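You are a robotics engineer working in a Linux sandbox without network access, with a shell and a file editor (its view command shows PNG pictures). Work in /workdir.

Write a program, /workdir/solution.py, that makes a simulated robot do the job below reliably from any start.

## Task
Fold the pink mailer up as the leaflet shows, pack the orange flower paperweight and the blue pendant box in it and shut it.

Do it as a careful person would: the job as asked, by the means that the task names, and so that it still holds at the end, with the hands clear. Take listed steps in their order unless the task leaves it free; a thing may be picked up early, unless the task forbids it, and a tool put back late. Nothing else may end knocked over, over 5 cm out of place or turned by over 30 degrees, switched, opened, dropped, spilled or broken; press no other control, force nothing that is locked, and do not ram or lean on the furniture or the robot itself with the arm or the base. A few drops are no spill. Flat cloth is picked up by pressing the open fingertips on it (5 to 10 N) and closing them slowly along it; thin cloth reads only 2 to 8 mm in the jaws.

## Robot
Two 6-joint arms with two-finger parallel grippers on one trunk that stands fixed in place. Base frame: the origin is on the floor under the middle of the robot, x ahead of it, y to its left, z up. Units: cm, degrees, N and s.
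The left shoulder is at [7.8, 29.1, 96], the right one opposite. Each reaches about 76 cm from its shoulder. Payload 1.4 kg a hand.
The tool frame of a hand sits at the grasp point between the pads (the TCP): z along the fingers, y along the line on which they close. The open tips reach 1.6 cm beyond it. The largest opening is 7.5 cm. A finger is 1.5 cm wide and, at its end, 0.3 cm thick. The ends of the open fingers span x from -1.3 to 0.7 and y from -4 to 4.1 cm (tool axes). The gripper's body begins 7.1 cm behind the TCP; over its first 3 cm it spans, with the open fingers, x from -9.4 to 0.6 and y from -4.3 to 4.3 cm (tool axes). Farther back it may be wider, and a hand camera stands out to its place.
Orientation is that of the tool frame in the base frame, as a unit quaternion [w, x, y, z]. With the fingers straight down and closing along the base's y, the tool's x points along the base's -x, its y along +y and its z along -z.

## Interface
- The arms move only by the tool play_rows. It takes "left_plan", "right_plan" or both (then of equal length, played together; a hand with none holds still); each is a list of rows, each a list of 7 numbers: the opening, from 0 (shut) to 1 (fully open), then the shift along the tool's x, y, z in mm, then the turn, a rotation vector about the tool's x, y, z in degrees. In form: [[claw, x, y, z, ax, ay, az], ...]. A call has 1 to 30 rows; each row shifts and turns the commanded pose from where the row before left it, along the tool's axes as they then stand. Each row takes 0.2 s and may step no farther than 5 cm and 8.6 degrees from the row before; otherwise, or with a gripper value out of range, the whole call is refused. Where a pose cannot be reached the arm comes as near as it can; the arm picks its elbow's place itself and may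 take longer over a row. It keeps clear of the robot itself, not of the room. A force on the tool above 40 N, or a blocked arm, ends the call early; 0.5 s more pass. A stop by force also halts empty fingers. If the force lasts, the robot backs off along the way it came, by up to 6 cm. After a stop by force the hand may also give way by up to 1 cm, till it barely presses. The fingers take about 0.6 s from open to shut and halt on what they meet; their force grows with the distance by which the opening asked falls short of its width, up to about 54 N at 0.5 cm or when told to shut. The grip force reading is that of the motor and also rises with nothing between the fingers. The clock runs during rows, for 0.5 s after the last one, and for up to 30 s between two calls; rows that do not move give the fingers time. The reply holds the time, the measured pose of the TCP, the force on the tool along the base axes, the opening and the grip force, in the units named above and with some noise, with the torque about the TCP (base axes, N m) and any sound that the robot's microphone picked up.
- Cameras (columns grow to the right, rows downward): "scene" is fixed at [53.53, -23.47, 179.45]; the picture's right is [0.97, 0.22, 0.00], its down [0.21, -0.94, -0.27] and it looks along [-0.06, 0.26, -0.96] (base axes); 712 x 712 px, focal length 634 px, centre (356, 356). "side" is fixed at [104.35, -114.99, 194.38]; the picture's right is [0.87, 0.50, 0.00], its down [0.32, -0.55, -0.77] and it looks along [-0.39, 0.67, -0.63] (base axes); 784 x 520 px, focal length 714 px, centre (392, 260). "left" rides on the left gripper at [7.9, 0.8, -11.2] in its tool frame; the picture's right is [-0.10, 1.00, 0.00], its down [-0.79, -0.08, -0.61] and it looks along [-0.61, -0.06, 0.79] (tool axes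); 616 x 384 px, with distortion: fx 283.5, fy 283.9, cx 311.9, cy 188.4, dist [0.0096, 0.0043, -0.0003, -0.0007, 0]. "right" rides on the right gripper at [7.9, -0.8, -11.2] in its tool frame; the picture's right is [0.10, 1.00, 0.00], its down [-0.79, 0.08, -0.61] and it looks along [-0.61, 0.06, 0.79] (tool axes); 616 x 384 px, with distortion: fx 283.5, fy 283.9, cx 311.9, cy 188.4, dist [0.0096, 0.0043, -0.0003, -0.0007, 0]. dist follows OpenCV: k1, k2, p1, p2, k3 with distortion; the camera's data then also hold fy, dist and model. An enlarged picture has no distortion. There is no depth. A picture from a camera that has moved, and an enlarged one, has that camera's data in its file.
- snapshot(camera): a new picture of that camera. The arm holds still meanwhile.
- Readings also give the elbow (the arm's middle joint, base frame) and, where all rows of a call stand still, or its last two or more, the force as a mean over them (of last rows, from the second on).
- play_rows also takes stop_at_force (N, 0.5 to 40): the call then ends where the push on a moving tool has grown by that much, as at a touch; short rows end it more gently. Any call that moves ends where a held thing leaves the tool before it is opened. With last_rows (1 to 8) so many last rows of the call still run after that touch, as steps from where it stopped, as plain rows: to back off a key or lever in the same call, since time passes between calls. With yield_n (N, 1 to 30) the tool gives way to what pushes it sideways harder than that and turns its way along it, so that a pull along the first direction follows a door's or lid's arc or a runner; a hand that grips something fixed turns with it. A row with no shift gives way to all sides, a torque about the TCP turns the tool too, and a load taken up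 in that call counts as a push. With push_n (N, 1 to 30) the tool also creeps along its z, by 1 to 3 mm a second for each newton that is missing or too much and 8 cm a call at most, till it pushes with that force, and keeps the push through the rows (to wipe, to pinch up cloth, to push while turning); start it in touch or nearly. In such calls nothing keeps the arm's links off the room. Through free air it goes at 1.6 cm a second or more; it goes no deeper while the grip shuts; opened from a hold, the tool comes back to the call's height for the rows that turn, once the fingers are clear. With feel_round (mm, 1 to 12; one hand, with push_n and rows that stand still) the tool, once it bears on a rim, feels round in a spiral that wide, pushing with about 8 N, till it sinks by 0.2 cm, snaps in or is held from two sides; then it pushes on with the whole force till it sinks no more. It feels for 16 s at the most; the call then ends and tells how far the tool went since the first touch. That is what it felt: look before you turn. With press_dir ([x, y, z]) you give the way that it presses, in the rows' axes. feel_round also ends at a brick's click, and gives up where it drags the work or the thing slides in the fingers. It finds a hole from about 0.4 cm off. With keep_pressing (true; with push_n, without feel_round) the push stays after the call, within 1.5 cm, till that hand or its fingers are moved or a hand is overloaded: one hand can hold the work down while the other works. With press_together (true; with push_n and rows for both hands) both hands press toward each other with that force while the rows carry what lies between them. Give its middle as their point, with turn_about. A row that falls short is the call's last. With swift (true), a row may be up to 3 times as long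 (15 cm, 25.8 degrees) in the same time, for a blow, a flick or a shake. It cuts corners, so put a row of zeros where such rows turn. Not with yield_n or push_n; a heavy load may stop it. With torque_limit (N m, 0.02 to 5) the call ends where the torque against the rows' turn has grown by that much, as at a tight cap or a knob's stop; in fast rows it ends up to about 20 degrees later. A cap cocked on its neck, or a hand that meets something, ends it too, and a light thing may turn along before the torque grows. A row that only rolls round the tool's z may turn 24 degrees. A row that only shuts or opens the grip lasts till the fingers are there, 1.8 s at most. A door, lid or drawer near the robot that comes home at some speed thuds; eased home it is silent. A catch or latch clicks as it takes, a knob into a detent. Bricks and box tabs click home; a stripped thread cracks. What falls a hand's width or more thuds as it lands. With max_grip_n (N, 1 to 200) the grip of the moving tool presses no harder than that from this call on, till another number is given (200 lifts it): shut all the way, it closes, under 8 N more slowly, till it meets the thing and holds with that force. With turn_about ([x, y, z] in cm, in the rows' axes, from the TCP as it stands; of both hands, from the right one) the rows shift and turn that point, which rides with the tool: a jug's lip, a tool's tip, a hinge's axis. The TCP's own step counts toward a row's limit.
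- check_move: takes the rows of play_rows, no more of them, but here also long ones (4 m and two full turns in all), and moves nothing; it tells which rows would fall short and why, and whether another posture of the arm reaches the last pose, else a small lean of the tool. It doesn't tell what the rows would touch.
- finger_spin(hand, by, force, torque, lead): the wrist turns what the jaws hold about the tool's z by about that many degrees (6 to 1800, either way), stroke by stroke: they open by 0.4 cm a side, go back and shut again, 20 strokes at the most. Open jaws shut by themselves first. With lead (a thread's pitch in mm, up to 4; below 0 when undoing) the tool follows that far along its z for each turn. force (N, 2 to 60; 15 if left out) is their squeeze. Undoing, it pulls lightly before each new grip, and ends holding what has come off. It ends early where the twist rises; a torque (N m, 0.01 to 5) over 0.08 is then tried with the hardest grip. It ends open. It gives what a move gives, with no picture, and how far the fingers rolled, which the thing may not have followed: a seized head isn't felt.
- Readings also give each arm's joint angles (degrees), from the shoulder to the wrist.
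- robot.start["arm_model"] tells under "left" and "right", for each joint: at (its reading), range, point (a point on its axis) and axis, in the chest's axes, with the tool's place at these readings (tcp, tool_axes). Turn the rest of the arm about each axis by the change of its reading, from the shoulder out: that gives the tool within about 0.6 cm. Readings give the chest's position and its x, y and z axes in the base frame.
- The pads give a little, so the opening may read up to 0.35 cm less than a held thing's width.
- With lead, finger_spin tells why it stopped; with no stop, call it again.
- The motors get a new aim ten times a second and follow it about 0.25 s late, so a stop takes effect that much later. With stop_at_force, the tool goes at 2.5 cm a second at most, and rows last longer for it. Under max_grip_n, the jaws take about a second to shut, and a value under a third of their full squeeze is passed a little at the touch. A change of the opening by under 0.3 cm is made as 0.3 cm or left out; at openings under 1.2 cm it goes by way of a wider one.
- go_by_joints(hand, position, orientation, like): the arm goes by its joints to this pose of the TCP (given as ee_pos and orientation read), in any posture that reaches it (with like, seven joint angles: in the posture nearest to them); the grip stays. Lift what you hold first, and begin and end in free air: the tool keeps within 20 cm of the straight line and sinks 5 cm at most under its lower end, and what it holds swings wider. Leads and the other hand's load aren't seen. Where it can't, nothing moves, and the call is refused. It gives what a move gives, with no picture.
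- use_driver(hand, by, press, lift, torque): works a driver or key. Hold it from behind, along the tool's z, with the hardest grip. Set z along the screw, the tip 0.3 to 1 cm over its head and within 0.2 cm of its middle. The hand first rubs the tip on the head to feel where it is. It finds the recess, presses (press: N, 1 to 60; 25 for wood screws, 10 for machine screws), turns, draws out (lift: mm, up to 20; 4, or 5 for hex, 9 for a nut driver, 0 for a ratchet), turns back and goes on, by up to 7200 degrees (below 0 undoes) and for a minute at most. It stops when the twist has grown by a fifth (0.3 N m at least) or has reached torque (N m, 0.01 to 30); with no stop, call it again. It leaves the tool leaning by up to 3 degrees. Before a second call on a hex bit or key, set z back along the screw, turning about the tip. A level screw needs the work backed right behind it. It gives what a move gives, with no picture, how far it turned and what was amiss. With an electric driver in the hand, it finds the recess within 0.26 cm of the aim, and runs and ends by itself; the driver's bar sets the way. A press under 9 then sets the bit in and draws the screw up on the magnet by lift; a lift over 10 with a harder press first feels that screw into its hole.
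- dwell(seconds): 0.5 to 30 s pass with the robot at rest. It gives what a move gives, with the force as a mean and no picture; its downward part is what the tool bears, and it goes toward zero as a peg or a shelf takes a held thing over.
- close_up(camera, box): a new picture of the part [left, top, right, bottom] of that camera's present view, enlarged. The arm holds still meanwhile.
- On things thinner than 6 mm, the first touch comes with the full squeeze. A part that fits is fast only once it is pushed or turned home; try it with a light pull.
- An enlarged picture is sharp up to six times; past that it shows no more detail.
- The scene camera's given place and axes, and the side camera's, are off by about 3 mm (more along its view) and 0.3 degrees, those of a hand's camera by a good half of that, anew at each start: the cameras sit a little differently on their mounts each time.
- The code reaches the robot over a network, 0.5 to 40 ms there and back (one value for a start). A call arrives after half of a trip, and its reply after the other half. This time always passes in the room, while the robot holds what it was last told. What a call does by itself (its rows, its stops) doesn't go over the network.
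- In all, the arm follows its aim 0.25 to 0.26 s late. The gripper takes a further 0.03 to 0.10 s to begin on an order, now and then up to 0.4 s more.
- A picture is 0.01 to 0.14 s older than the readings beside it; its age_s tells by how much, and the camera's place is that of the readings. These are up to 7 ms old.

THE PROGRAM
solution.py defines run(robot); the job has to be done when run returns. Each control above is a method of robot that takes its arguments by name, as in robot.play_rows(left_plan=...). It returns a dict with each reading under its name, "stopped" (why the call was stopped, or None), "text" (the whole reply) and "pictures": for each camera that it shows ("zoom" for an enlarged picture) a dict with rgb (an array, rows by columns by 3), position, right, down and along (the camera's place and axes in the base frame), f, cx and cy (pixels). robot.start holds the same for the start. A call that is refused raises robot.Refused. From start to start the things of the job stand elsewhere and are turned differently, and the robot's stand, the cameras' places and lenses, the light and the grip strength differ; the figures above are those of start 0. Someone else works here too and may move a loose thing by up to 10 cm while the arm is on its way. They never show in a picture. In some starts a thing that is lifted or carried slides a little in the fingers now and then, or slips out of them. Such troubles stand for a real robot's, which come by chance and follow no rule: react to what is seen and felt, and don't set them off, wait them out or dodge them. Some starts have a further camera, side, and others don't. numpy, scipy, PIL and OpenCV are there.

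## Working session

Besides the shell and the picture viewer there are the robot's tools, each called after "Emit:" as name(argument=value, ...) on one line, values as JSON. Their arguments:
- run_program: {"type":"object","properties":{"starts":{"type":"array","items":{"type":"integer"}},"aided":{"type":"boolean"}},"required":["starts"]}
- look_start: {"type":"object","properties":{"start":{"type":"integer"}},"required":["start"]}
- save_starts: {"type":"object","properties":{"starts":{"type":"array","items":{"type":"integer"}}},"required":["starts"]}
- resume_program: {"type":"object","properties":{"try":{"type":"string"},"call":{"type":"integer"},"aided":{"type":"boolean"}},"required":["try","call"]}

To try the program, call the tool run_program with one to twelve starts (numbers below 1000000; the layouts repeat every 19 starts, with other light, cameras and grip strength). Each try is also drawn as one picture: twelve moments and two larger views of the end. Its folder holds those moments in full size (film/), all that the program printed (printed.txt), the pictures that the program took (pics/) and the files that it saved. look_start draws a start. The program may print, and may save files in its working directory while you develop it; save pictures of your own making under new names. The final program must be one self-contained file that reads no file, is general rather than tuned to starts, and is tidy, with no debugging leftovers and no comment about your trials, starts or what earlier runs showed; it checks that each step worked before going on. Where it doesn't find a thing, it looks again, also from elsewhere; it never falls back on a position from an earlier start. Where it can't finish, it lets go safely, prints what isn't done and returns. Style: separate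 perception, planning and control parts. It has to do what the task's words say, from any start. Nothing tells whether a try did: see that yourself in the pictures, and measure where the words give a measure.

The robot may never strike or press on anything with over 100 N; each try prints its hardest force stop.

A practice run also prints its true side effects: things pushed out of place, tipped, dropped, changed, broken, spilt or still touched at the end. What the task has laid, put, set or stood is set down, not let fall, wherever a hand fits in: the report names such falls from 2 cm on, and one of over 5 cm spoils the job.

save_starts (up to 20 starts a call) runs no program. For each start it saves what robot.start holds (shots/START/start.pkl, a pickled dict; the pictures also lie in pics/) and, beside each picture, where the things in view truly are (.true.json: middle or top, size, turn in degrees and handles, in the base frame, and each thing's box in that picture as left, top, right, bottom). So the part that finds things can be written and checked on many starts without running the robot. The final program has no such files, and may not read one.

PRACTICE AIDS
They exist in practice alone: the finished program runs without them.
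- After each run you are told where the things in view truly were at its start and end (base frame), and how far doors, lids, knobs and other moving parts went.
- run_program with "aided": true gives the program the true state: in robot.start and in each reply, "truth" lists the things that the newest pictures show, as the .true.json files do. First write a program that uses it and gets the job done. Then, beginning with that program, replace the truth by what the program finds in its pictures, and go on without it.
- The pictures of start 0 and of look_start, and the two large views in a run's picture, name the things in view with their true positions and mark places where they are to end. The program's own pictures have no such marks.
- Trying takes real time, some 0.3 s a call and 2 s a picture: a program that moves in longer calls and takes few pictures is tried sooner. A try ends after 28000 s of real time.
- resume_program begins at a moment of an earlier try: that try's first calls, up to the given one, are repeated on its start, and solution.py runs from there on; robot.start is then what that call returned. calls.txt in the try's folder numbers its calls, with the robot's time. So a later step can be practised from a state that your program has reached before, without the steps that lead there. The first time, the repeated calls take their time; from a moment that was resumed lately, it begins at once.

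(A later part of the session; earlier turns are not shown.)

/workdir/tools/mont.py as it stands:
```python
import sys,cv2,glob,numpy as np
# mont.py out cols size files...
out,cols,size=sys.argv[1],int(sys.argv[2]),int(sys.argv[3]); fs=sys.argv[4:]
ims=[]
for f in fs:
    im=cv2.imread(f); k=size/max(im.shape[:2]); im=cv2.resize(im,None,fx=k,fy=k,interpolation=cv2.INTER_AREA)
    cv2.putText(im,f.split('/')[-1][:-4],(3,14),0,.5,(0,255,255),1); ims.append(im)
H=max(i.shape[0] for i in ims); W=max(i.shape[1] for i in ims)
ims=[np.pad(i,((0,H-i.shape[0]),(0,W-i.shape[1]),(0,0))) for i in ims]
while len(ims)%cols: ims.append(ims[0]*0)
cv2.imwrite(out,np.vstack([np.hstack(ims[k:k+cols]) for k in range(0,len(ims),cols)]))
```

```bash
cd /workdir && wc src/* && ls runs | tail -15
```

```text
   198   1174   8201 src/a_geom.py
   113    729   6028 src/b_eyes.py
    96    562   4386 src/b_model.py
   276   1956  15099 src/b_sight.py
   108    855   6435 src/b_things.py
   248   1549  12076 src/c_plan.py
   211   1074   9859 src/d_ctrl.py
    15     57    801 src/dev1.py
    44    189   2432 src/dev2.py
    55    171   3613 src/dev3.py
    95    352   5670 src/dev4.py
    30     63   1510 src/e1.py
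    23    100   2175 src/e10.py
     9     43    870 src/e11.py
    20    100   2076 src/e12.py
     9     34    691 src/e13.py
    27    104   2477 src/e14.py
    20     74   1921 src/e15.py
    10     51    940 src/e16.py
    14     76   1617 src/e17.py
    10     46    953 src/e18.py
     8     47    946 src/e19.py
    25     86   1360 src/e2.py
    11     54    903 src/e20.py
    11     64   1150 src/e21.py
     7     22    435 src/e22.py
     9     42    805 src/e23.py
     7     37    542 src/e24.py
     5     28    328 src/e25.py
     6     34    400 src/e26.py
     4     23    260 src/e27.py
     9     33    602 src/e28.py
     4     16    253 src/e29.py
    18     48   1104 src/e3.py
    22    126   2058 src/e30.py
    10     47    816 src/e31.py
    28    142   2603 src/e32.py
    32    184   2997 src/e33.py
    39    205   3434 src/e34.py
    46    225   3840 src/e35.py
    44    212   3826 src/e36.py
    25     67   1665 src/e4.py
     7     29    449 src/e40.py
     6     23    523 src/e41.py
    10     42    995 src/e42.py
     4     19    369 src/e43.py
     4     16    306 src/e44.py
    24     74   1513 src/e5.py
    16     38    942 src/e6.py
     8     12    432 src/e7.py
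    26     79   1599 src/e8.py
     6     17    395 src/e9.py
   192   1503  11590 src/e_move.py
   127    802   6224 src/e_order.py
   468   3436  26175 src/e_steps.py
   108    368   7457 src/extra1.py
   348   1951  18093 src/f_skills.py
   275   1226  12799 src/g_job.py
    26     71   1323 src/kin0.py
    46    152   2533 src/lib0.py
   117    392   7034 src/lib1.py
   385   2639  20706 src/old_e_steps_paddle.txt
   505   2335  43440 src/x_lab.py
  4709  26325 285054 total
094_start64
095_start50
096_start55
097_start57
097_start58
097_start59
097_start60
097_start61
097_start63
097_start65
097_start67
097_start69
097_start72
097_start74
097_start75
```

```bash
cd /workdir && cat runs/097_start60/printed.txt | head -40; ls runs/097_start60/pics; cat src/b_things.py
```

```text
STAGE find the things
STUCK the table and the leaflet aren't to be seen






































000_left.json
000_left.png
000_right.json
000_right.png
000_scene.json
000_scene.png
000_side.json
000_side.png
004_scene.json
004_scene.png
005_scene.json
005_scene.png
008_scene.json
008_scene.png


# ============================================================================ perception: the other things

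WEIGHT, BOX = "orange flower paperweight", "blue pendant box"
BOARD_HALF, BOARD_HEIGHT = (11, 6.5), 1.1
SHAPES = {  # outline and height
    "board": (np.array([(1, 1), (-1, 1), (-1, -1), (1, -1)]) * BOARD_HALF, BOARD_HEIGHT),
    BOX: (np.array([(1, 1), (-1, 1), (-1, -1), (1, -1)]) * [2.5, 3.5], 2.0),
    WEIGHT: (2.2 * np.array([(cos(a), sin(a)) for a in range(0, 360, 15)]), 2.2),
}
LEAFLET_SLANT, TABLE_WIDTH = 30, 111
DRAWINGS = np.array([(10.1, 5.5), (-10.3, 5.3)] + [(x, 14.3) for x in (-15.3, -5.2, 4.9)] + [(x, 21.9) for x in (-15.3, -5.2, 4.9, 15)])


class Thing:
    """An upright prism, and the middle of its foot."""

    def __init__(self, name, foot, yaw):
        self.name, self.foot, self.yaw, self.axes = name, np.array(foot, float), yaw, turn(Z, yaw)
        self.outline, self.height = SHAPES[name]

    def corners(self):
        return self.foot + np.array([(x, y, z) for x, y in self.outline for z in (0, self.height)]) @ self.axes.T

    def block(self):
        return Block([*self.outline.min(0), 0], [*self.outline.max(0), self.height], self.foot, self.axes)


def fit_thing(view, name, pixels, level):
    """The thing on a level whose outline fits a patch best, and by how many cm it misses."""
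    ways = np.array([(cos(a), sin(a)) for a in range(0, 360, 10)]).T
    middle = view.on_level((pixels.min(0) + pixels.max(0)) / 2, level + SHAPES[name][1] / 2)
    extent, scale = (pixels @ ways).max(0), view.depth(middle) / view.f
    thing = lambda x: Thing(name, (x[0], x[1], level), x[2])
    misses = lambda x: ((view.project(thing(x).corners()) @ ways).max(0) - extent) * scale
    best = min((least_squares(misses, [*middle[:2], yaw], loss="soft_l1", f_scale=0.15) for yaw in (0, 45, 90, 135)), key=lambda fit: fit.cost)
    return thing(best.x), np.abs(best.fun).mean()


def purple(view):
    return (view.blue > 1.2 * view.green) & (view.red > 0.97 * view.green) & (view.blue > 1.08 * view.red)


def find_board(view, known=None):
    """The board that the items are offered on; the known one if what shows of it still fits that."""
    for pixels in patches(opened(purple(view), 3))[:1]:
        felt = view.on_level(pixels, TABLE + BOARD_HEIGHT)
        middle, (length, width), yaw = cv2.minAreaRect(np.float32(felt[:, :2]))
        if min(length, width) > 9 and not (known and known.block().distance(felt).max() < 0.6):
            return Thing("board", (*middle, TABLE), yaw + 90 * (width > length))
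    return known


def find_item(view, name, level, tray):
    """The paperweight or the box, or None; level gives the height of what carries a thing at a place, tray the tray's rim."""
    red, green, blue = view.red, view.green, view.blue
    if name == WEIGHT:
        colours = [(red > (1 + 1.9 * tint) * green) & (green > (1 + tint) * blue) & (red > least) for tint, least in ((0.15, 0.45), (0.06, 0.45), (0.15, 0.22))]
    else:
        colours = [(blue > (1 + 2.5 * tint) * red) & (green > (1 + tint) * red) & (blue > least) for tint, least in ((0.1, 0.25), (0.035, 0.25), (0.1, 0.13))]
    width = max(3, 2 * round(0.25 * view.f / (view.eye[2] - TABLE)) + 1)
    backdrop = np.zeros(red.shape, np.uint8)
    for pixels in patches(opened(purple(view), 3))[:1] + [np.int32(view.project(tray))] * bool(view.depth(tray).min() > 2):
        cv2.fillConvexPoly(backdrop, cv2.convexHull(pixels), 1)
    pale = (cv2.erode(backdrop, np.ones((3, 3))) > 0) & (green > 0.88 * blue) & (green > 0.86 * red) & (green > 0.8)  # print or glare
    fits = []
    for colour in colours:
        for pixels in patches(cv2.morphologyEx(np.uint8(opened(colour, 3) | opened(colour | pale, width)), cv2.MORPH_CLOSE, np.ones((5, 5))))[:8]:
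            if colours[1][pixels[:, 1], pixels[:, 0]].mean() > 0.12:
                fits.append(fit_thing(view, name, cv2.convexHull(pixels)[:, 0], level(view.on_level(pixels.mean(0), TABLE + 2))))
    thing, miss = min(fits, key=lambda fit: fit[1], default=(None, 9))
    return thing if miss < 0.3 else None


def find_leaflet(view, mailer):
    """The leaflet's stand as an obstacle, or None; it is known by the places of its drawings."""
    drawings = np.array([pixels.mean(0) for pixels in patches(opened(view.pink > 0.25, 5), 60) if len(pixels) * (view.depth(mailer.origin) / view.f) ** 2 < 150])
    axes = turn(Z, np.arange(-170, -9)) @ turn(X, -LEAFLET_SLANT)
    layouts, options = np.insert(DRAWINGS, 1, 0, 1) @ transpose(axes), [(2.6, None, None)]
    for spot, k in product(drawings[:4], range(len(DRAWINGS))):
        feet = view.on_level(spot, TABLE + layouts[0, k, 2]) - layouts[:, k]
        misses = np.linalg.norm(view.project(feet[:, None] + layouts)[..., None, :] - drawings, axis=-1).min(-1) * view.depth(feet)[:, None] / view.f
        misses = np.minimum(misses, 4).mean(1)
        options.append((misses.min(), feet[misses.argmin()], axes[misses.argmin()]))
    _, foot, axes = min(options, key=lambda option: option[0])
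    return None if foot is None else Block((-21, 0, 0), (21, 25, 31), foot, axes)


def find_table(view, leaflet, middle):
    """The table's near right corner and its axes: along the front edge to the right, to the back, and up.

    Where the right edge is out of view, it is reckoned from a place that is about midway along the table.
    """
    facing = round(np.degrees(np.arctan2(leaflet.axes[1, 0], leaflet.axes[0, 0])))
    board = cv2.dilate(np.uint8(opened(purple(view), 5)), np.ones((31, 31))) > 0
    wood = opened((view.vivid > 0.2) & (view.green > 1.1 * view.blue), 7) & ~board
    top = cv2.blur(np.float32((view.bright > 0.6) & (view.vivid < 0.15)), (3, 3))
    beyond_it = np.maximum(wood, 0.35 * opened(view.bright < 0.4, 7))
    along, back, options = np.arange(80, -40.0, -1), np.arange(-40, 60.0), []
    for yaw in range(facing - 25, facing + 26):
        axes = turn(Z, yaw)
        places = middle + along[:, None, None] * axes[:, 0] + back[:, None] * axes[:, 1]
        on, off = (view.read(layer, view.project(places)) for layer in (top, beyond_it))
        right, front = (on[2:] * off[:-2]).sum(1)[:40], (on[:, 2:] * off[:, :-2]).sum(0)[:40]
        right = np.maximum(right, 8 * (along[1:41] == TABLE_WIDTH // 2))
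        options.append((right.max() + front.max(), places[right.argmax() + 1, front.argmax() + 1], axes))
    return max(options, key=lambda option: option[0])[1:]
```

```bash
cd /workdir && cat src/g_job.py
```

```text
# ============================================================================ the job

SWINGS = (-25, 30)  # outward and inward


class Job:
    """Looks, chooses the next step, has it done, and looks again."""

    def __init__(self, robot):
        self.hands = Hands(robot)
        self.eyes, self.scene = self.hands.eyes, None
        self.board, self.items, self.packed = None, {}, False

    @property
    def mailer(self):
        return self.scene.mailer

    def stages(self):
        return [
            ("find the things", self.get_ready),
            ("free the blank", self.free_blank),
            ("fold up the front wall", lambda: self.work_through(front_wall_step)),
            ("fold up the back wall", lambda: self.work_through(back_wall_step)),
            ("fold in the ears", lambda: self.work_through(ear_step)),
            ("roll in the sides", lambda: self.work_through(lambda folds, tries: side_step(folds, tries, self.hands.locked))),
            ("pack the paperweight and the pendant box", self.pack),
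            ("fold in the lid's wings", lambda: self.work_through(wing_step)),
            ("tuck the lid in", lambda: self.work_through(lid_step)),
        ]

    # ---------------------------------------------------------------- looking

    def level(self, point):
        """The height of what would carry an item at a place."""
        on_board = self.board and self.board.block().distance(np.r_[point[:2], TABLE]) < 0.3
        return TABLE + (BOARD_HEIGHT if on_board else CARD if self.in_tray(point) else 0)

    def in_tray(self, point):
        return (np.abs((point - self.mailer.origin) @ self.mailer.axes)[:2] < [WALL_U, HALF_DEPTH]).all()

    def spot(self, view, name):
        rim = np.array([self.mailer.at(u, v, 5.3) for u, v in product((-7.7, 7.7), (-4.9, 4.9))])
        return find_item(view, name, self.level, rim)

    def note_item(self, item):
        if item and (not self.scene.table or self.scene.table.distance(item.foot) < 0):
            self.items[item.name] = item
            self.scene.things[item.name] = item.block()
            return item
        return None

    def note_loose_things(self, view):
        """Takes in whatever a view from above shows of the leaflet, the board and the items."""
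        if leaflet := find_leaflet(view, self.mailer):
            self.scene.things["leaflet"] = leaflet
        self.board = find_board(view, self.board)
        if self.board:
            self.scene.things["board"] = self.board.block()
        for name in SEATS:
            self.note_item(self.spot(view, name))

    def note_furniture(self, view):
        leaflet = find_leaflet(view, self.mailer)
        if leaflet:
            corner, axes = find_table(view, leaflet, self.mailer.origin)
            self.scene.things.update(leaflet=leaflet, wall=Block((-TABLE_WIDTH - 30, -10, 0), (-TABLE_WIDTH, 80, 120), corner, axes))
            self.scene.table = Block((-TABLE_WIDTH, 0, -99), (0, 60, 99), corner, axes)

    def swing_arms(self, angle):
        """Swings the resting arms about their shoulders, those that have room for it."""
        posture = REST + [angle, 0, 0, 0, 0, 0]
        for hand in SIDE:
            room = self.scene.clearance(arm_balls(hand, posture, FULL_GAP), other=self.hands.arms[OTHER[hand]].balls())
            if angle == 0 or room > 2 and (self.scene.table or angle > 0):
                with suppress(Stuck):
                    self.hands.travel(self.scene, hand, Pose(*forward(hand, posture), FULL_GAP))

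    def views_from_above(self):
        """Views of the whole table, with the arms at rest and then swung either way."""
        for angle in (0, *SWINGS):
            self.swing_arms(angle)
            yield self.eyes.view("scene")

    def views_of(self, points):
        """Ever more views of some places, and then of the whole table."""
        for point in points:
            yield self.eyes.view("scene", point, 16)
            for hand in SIDE:
                plan = plan_viewpoint(self.scene, hand, point, 30)
                if plan.cost < FAIR:
                    with suppress(Stuck):
                        self.hands.travel(self.scene, hand, plan.poses[0])
                    view = self.eyes.view(hand)
                    self.hands.rest(self.scene)
                    yield view
        yield from self.views_from_above()

    def locate(self, name, near=None):
        """Looks for an item, near a place, on the board and in the mailer, till it is seen."""
        points = [near, self.board and self.board.foot, self.mailer.origin]
        for view in self.views_of(point for point in points if point is not None):
            if self.note_item(self.spot(view, name)):
                self.hands.rest(self.scene)
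                return self.items[name]
        self.hands.rest(self.scene)
        raise Stuck(f"the {name} isn't to be seen")

    def survey(self):
        """Finds everything from above."""
        for view in self.views_from_above():
            self.scene.mailer = fit_place(view, search_mailer(view, self.mailer, range(-180, 180, 4)))
            self.note_furniture(view)
            self.note_loose_things(view)
            if self.scene.table and self.board and len(self.items) == len(SEATS) and agreement(view, self.mailer, 0.5)[0] > 0.4:
                return
        if not self.scene.table:
            raise Stuck("the table and the leaflet aren't to be seen")

    def calibrate(self):
        """Looks at the flat blank with each hand's camera in several postures, and learns where the hands truly are."""
        for _ in range(3):
            self.hands.rest(self.scene)
            self.scene.mailer = self.find_mailer(self.eyes.view_of(self.mailer))[0]
            shots = [("scene", self.eyes.as_given("scene", self.mailer.at(0, 6), 27))]
            for hand in SIDE:
                for pose in plan_tour(self.scene, hand):
                    with suppress(Stuck):
                        self.hands.travel(self.scene, hand, pose)
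                        self.hands.wait(0.5)
                        shots.append((hand, self.eyes.as_given(hand)))
                self.hands.rest(self.scene)
            if self.eyes.in_place(self.mailer) and np.median(self.eyes.calibrate(self.mailer, shots)) > 0.6:
                self.scene.misreadings = {hand: arm.misreading for hand, arm in self.hands.arms.items()}
                return
        raise Stuck("the hands' cameras don't agree on where the mailer lies")

    def get_ready(self):
        self.scene = Scene(Mailer((40, 0), -90), {})
        self.survey()
        self.calibrate()
        for name in SEATS.keys() - self.items.keys():
            with suppress(Stuck):
                self.locate(name)
        self.look()

    def find_mailer(self, view):
        """The mailer's place as a view from above shows it, and that view; a new one if it has been moved out of it."""
        mailer = fit_place(view, self.mailer)
        if agreement(view, mailer)[0] > 0.6:
            return mailer, view
        whole = self.eyes.view("scene")
        found = fit_place(whole, search_mailer(whole, self.mailer, range(-100, 101, 4)))
        again = self.eyes.view_of(found)
        return max((mailer, view), (fit_place(again, found), again), key=lambda pair: agreement(pair[1], pair[0])[0])

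    def look(self, doubtful=()):
        """Takes the arms out of the way and sees how the mailer lies and is folded, and where the items are."""
        self.hands.rest(self.scene)
        mailer, above = self.find_mailer(self.eyes.view_of(self.mailer))
        others = [self.eyes.view_of(mailer, hand) for hand in SIDE]
        for angle in SWINGS:
            if any(all(is_covered(view, mailer, panel) for view in (above, *others[2:])) for panel in doubtful):
                self.swing_arms(angle)
                others.append(self.eyes.view_of(mailer))
        self.hands.rest(self.scene)
        self.scene.mailer = fit_mailer(above, others, mailer, doubtful)
        if not self.packed:
            self.note_loose_things(self.eyes.view("scene"))

    # ---------------------------------------------------------------- folding

    def free_blank(self):
        """Slides the blank from under the leaflet's stand, if that rests on it."""
        for _ in range(4):
            if self.scene.things["leaflet"].distance(rim_points(self.mailer, slice(None))[0] + 0.5 * Z).min() > 0.3:
                return
            self.attempt(Step("pull the blank from under the leaflet", plan_pull_out, "pull_out", {}, None))

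    def move_mailer(self, goal):
        """Takes the mailer toward a place, leg by leg, as long as that gets it nearer."""
        setbacks = 0
        while (left := stride(self.mailer.place, goal)) > 2 and setbacks < 3:
            plan = plan_move(self.scene, goal)
            if plan.cost > RISKY:
                return
            (self.hands.drag if plan.hold_poses else self.hands.shift)(self.scene, plan)
            self.scene.mailer = self.mailer.put(plan.end)
            self.look()
            setbacks += stride(self.mailer.place, goal) > left - 1

    def make_room(self, planner, favourite, elsewhere=False):
        """A plan for a step, for which the mailer is first moved if it has to be, or if the step keeps failing where it is."""
        plan = planner(self.scene)
        for again in (False, True):
            if favourite is not None and (plan.cost > (FAIR if again else EASY) or elsewhere and not again):
                self.move_mailer(find_place(self.scene, planner, favourite, elsewhere and not again))
                plan = planner(self.scene)
        if plan.cost > RISKY:
            raise Stuck("the arms can't get at it")
        return plan

    def attempt(self, step, elsewhere=False):
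        try:
            plan = self.make_room(step.planner, step.place, elsewhere)
            getattr(self.hands, step.skill)(self.scene, plan)
            self.scene.mailer = self.mailer.folded(step.folds)
        except Stuck as trouble:
            print(f"Trying to {step.name}: {trouble}")
            self.hands.release(self.scene)
        self.look(step.folds)

    def work_through(self, next_step):
        """Takes steps, each chosen by the folds as they are seen, till none is left."""
        tries = Counter()
        while step := next_step(self.mailer.folds, tries):
            if tries[step.name] == 6:
                raise Stuck(f"failed to {step.name}")
            self.hands.failures = tries[step.name]
            self.attempt(step, tries[step.name] in (2, 4))
            tries[step.name] += 1

    # ---------------------------------------------------------------- packing

    def is_packed(self, item):
        return all(self.in_tray(corner) for corner in item.corners())

    def next_carry(self, loose):
        """The plan that brings an item into the tray, or first to a place from which that is easier."""
        def planner(scene):
            plan = cheapest(plan_packing(scene, item) for item in loose)
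            return plan if plan.cost < EASY else cheapest([plan, plan_parking(scene, plan.item)])

        return self.make_room(planner, TRAY_PLACE)

    def pack(self):
        """Carries the items into the tray till both are seen lying in it."""
        places = {name: self.items[name].foot if name in self.items else None for name in SEATS}
        self.hands.failures = 0
        for _ in range(12):
            items = [self.locate(name, place) for name, place in places.items()]
            places = {item.name: item.foot for item in items}
            loose = [item for item in items if not self.is_packed(item)]
            if not loose:
                self.packed = True
                for name in SEATS:
                    del self.scene.things[name]
                return
            try:
                plan = self.next_carry(loose)
                self.hands.carry(self.scene, plan, self.spot)
                places[plan.item.name] = plan.foot
                del self.scene.things[plan.item.name]
                self.hands.failures = 0
            except Stuck as trouble:
                print(f"Trying to pack: {trouble}")
                self.hands.failures += 1
                self.hands.release(self.scene)
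            self.look()
        raise Stuck("failed to pack " + " and ".join(item.name for item in loose))


def run(robot):
    job = Job(robot)
    stages = job.stages()
    for done, (_, stage) in enumerate(stages):
        try:
            stage()
        except Stuck as trouble:
            job.hands.release(job.scene)
            job.hands.rest(job.scene)
            print(f"Stopped: {trouble}. Not done: " + "; ".join(name for name, _ in stages[done:]) + ".")
            return
    print("The mailer is folded, packed and shut.")
```

```bash
cd /workdir && python3 tools/mont.py pics/m.png 2 700 runs/097_start60/pics/000_scene.png runs/097_start60/pics/004_scene.png runs/097_start60/pics/008_scene.png runs/097_start60/pics/000_left.png; cat runs/097_start60/calls.txt
```

```text
1 3.0 s play_rows
2 5.8 s play_rows
3 5.8 s snapshot
4 7.4 s snapshot
5 10.6 s play_rows
6 12.3 s play_rows
7 12.4 s snapshot
```

View /workdir/pics/m.png

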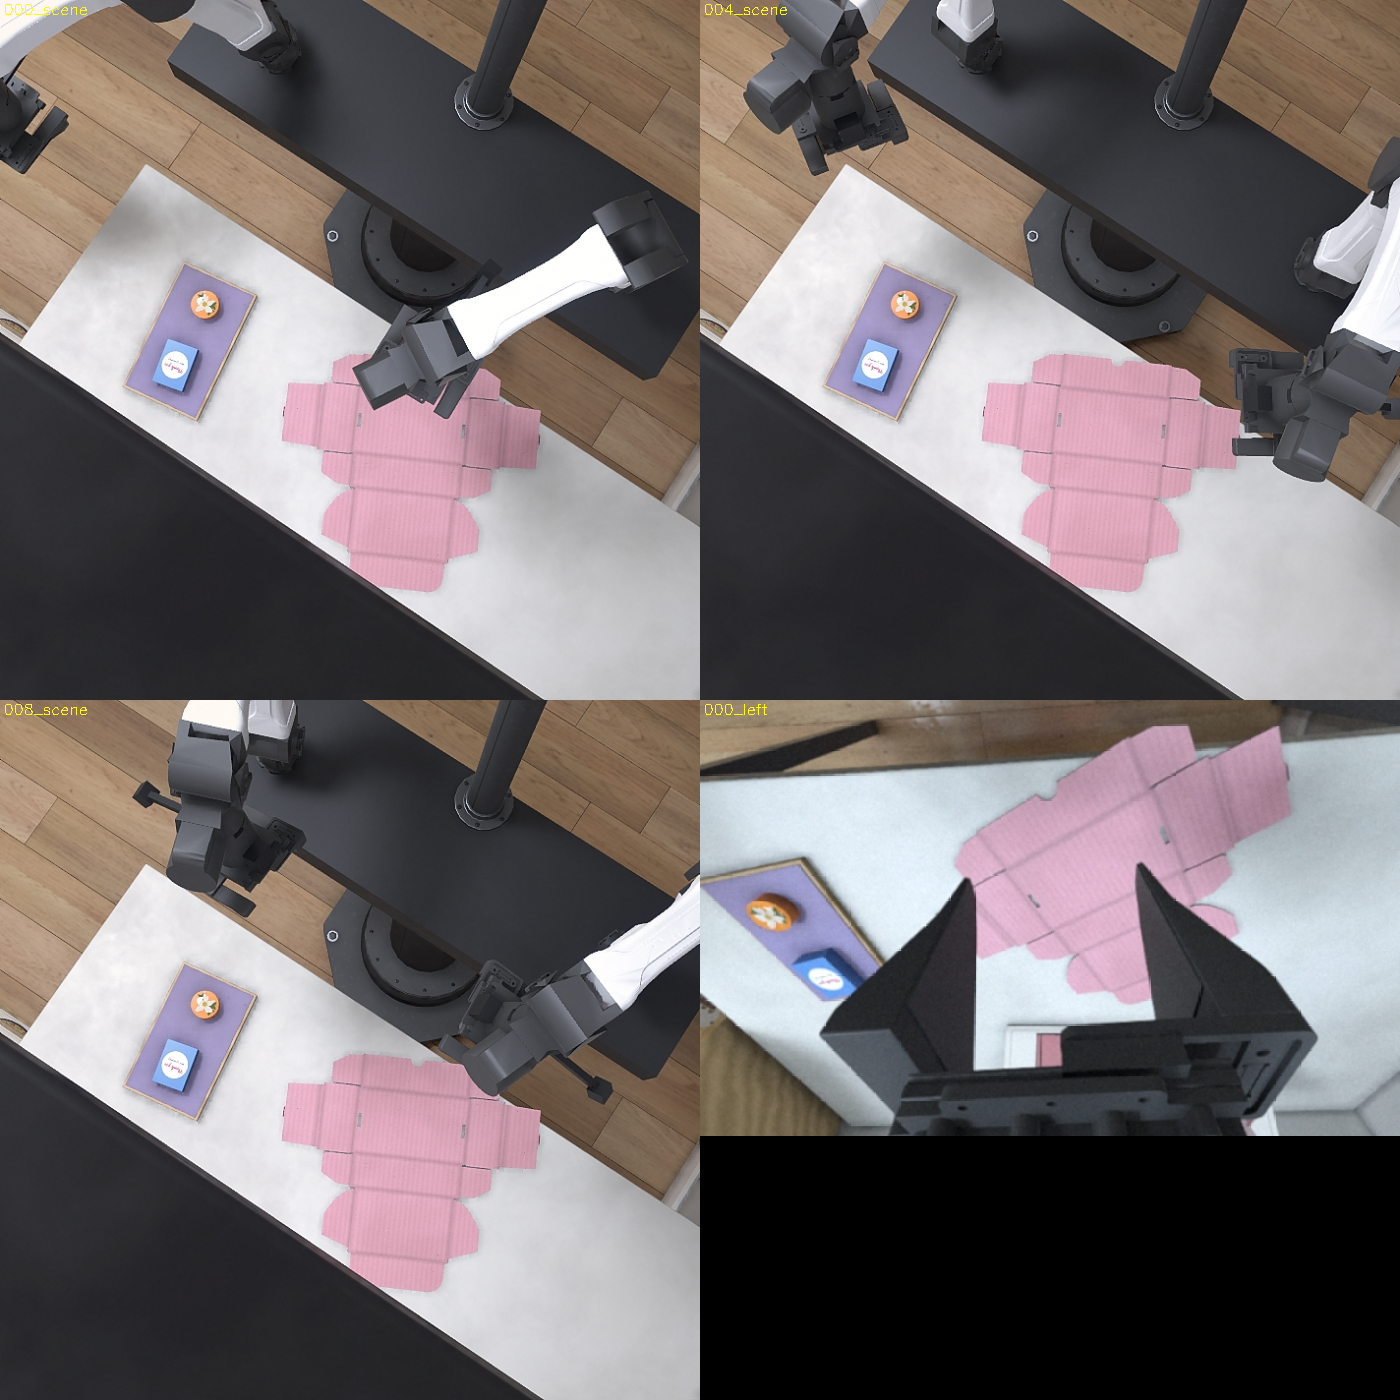

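```bash
cd /workdir && cat runs/097_start60/pics/000_scene.json; echo; python3 tools/mont.py pics/m.png 2 784 runs/097_start60/pics/000_side.png runs/097_start60/pics/000_right.png start0/pics/000_side.png start0/pics/000_scene.png; ls shots | head -80 | tr '\n' ' '
```

```text
{"position": [50.12, 12.04, 224.99], "right": [-0.5541, 0.8325, 0.0], "down": [0.8278, 0.551, -0.1054], "along": [-0.0878, -0.0584, -0.9944], "f": 978.1, "cx": 356.0, "cy": 356.0, "age_s": 0.128}
0 1 10 11 12 13 14 15 16 17 18 2 3 4 5 6 7 8 9 
```

View /workdir/pics/m.png

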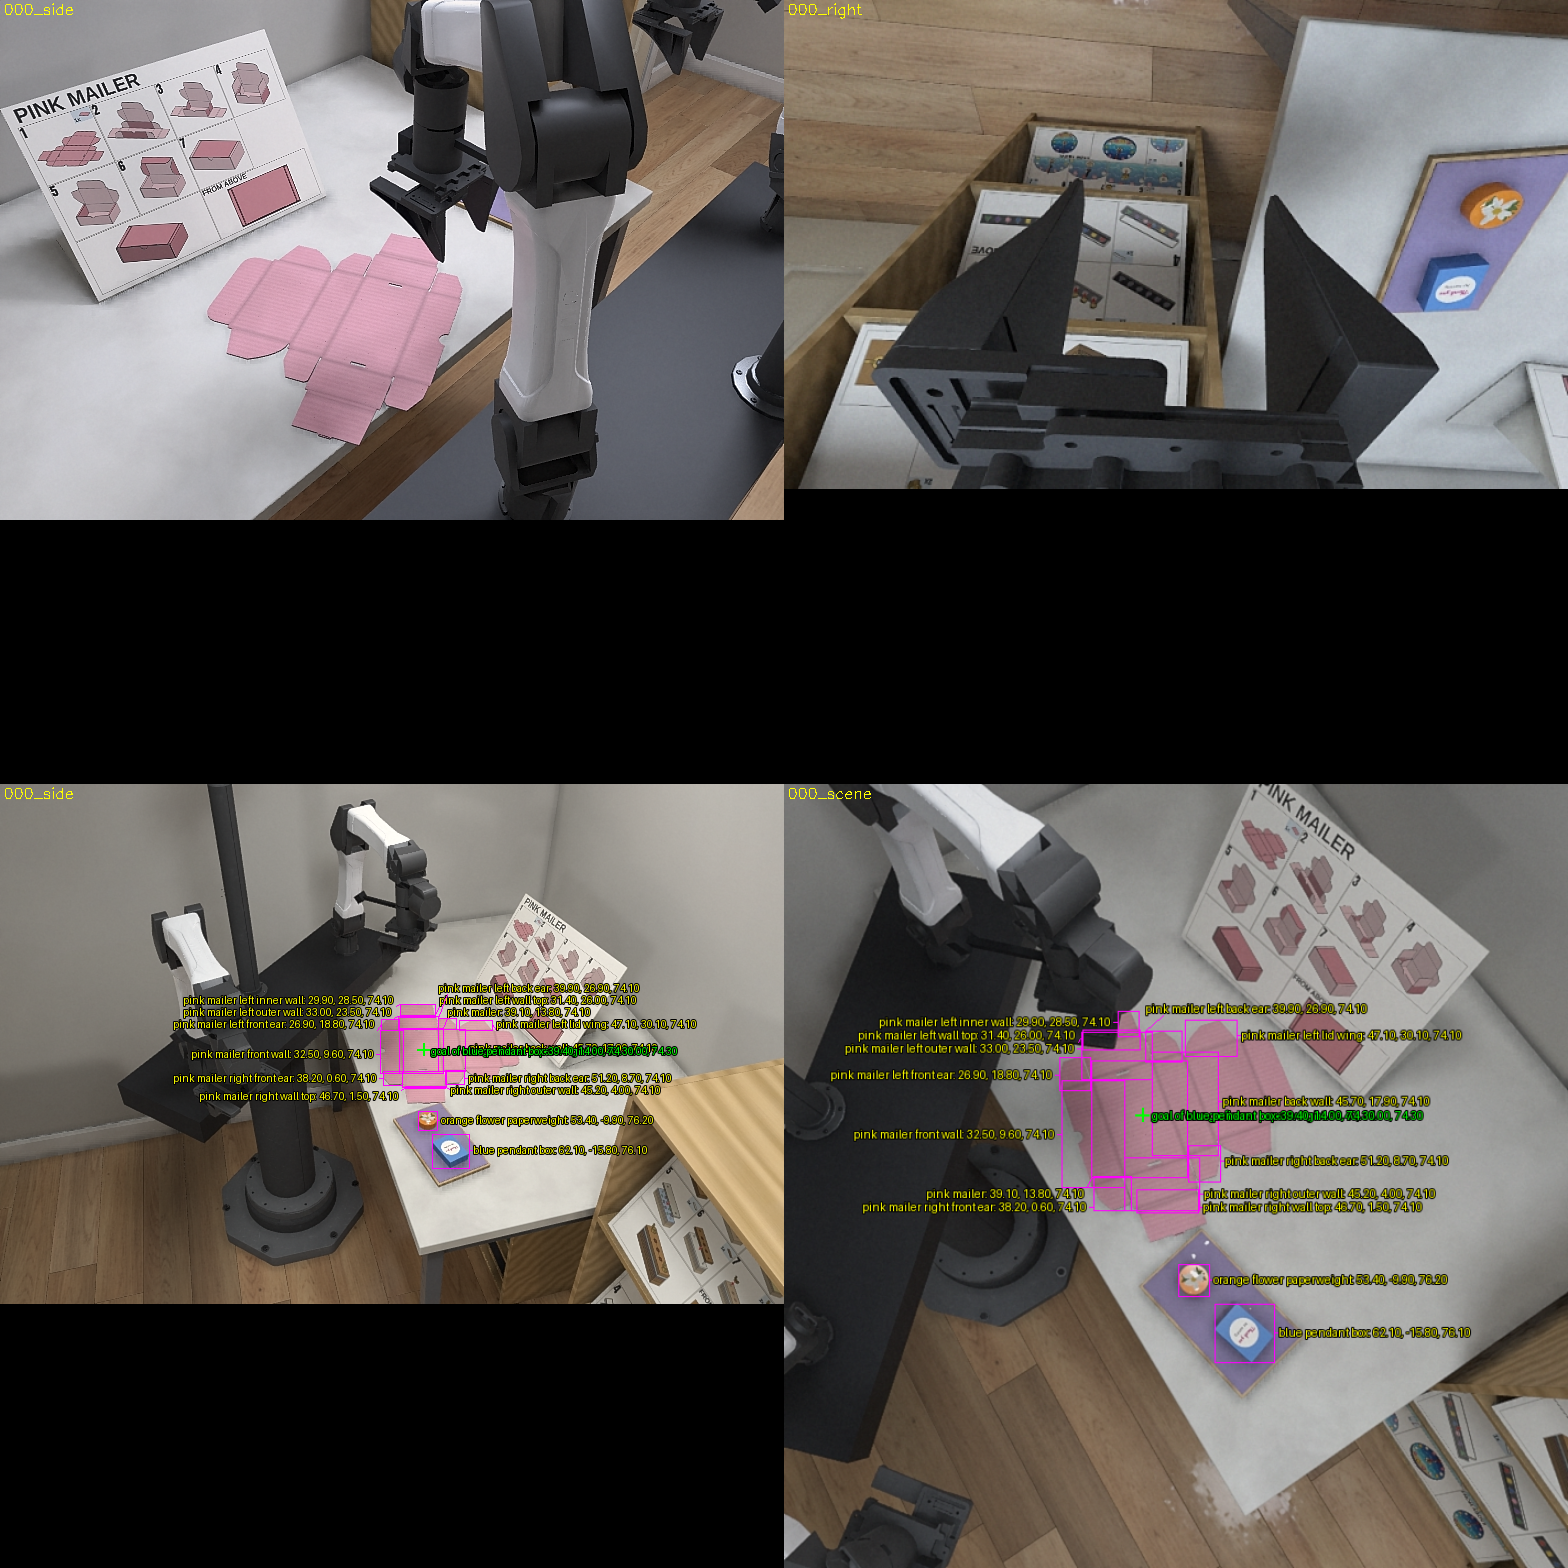

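Emit:
save_starts(starts=[1000,1001,1002,1003,1004,1005,1006,1007,1008,1009,1010,1011,1012,1013,1014,1015,1016,1017,1018,1019])

```text
shots/1000: start.pkl, pics/000_scene.true.json, pics/000_right.true.json, pics/000_left.true.json, pics/000_side.true.json
shots/1001: start.pkl, pics/000_scene.true.json, pics/000_right.true.json, pics/000_left.true.json, pics/000_side.true.json
shots/1002: start.pkl, pics/000_scene.true.json, pics/000_right.true.json, pics/000_left.true.json, pics/000_side.true.json
shots/1003: start.pkl, pics/000_scene.true.json, pics/000_right.true.json, pics/000_left.true.json, pics/000_side.true.json
shots/1004: start.pkl, pics/000_scene.true.json, pics/000_right.true.json, pics/000_left.true.json, pics/000_side.true.json
shots/1005: start.pkl, pics/000_scene.true.json, pics/000_right.true.json, pics/000_left.true.json, pics/000_side.true.json
shots/1006: start.pkl, pics/000_scene.true.json, pics/000_right.true.json, pics/000_left.true.json, pics/000_side.true.json
shots/1007: start.pkl, pics/000_scene.true.json, pics/000_right.true.json, pics/000_left.true.json, pics/000_side.true.json
shots/1008: start.pkl, pics/000_scene.true.json, pics/000_right.true.json, pics/000_left.true.json, pics/000_side.true.json
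shots/1009: start.pkl, pics/000_scene.true.json, pics/000_right.true.json, pics/000_left.true.json, pics/000_side.true.json
shots/1010: start.pkl, pics/000_scene.true.json, pics/000_right.true.json, pics/000_left.true.json, pics/000_side.true.json
shots/1011: start.pkl, pics/000_scene.true.json, pics/000_right.true.json, pics/000_left.true.json, pics/000_side.true.json
shots/1012: start.pkl, pics/000_scene.true.json, pics/000_right.true.json, pics/000_left.true.json, pics/000_side.true.json
shots/1013: start.pkl, pics/000_scene.true.json, pics/000_right.true.json, pics/000_left.true.json, pics/000_side.true.json
shots/1014: start.pkl, pics/000_scene.true.json, pics/000_right.true.json, pics/000_left.true.json, pics/000_side.true.json
shots/1015: start.pkl, pics/000_scene.true.json, pics/000_right.true.json, pics/000_left.true.json, pics/000_side.true.json
shots/1016: start.pkl, pics/000_scene.true.json, pics/000_right.true.json, pics/000_left.true.json, pics/000_side.true.json
shots/1017: start.pkl, pics/000_scene.true.json, pics/000_right.true.json, pics/000_left.true.json, pics/000_side.true.json
shots/1018: start.pkl, pics/000_scene.true.json, pics/000_right.true.json, pics/000_left.true.json, pics/000_side.true.json
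shots/1019: start.pkl, pics/000_scene.true.json, pics/000_right.true.json, pics/000_left.true.json, pics/000_side.true.json
```

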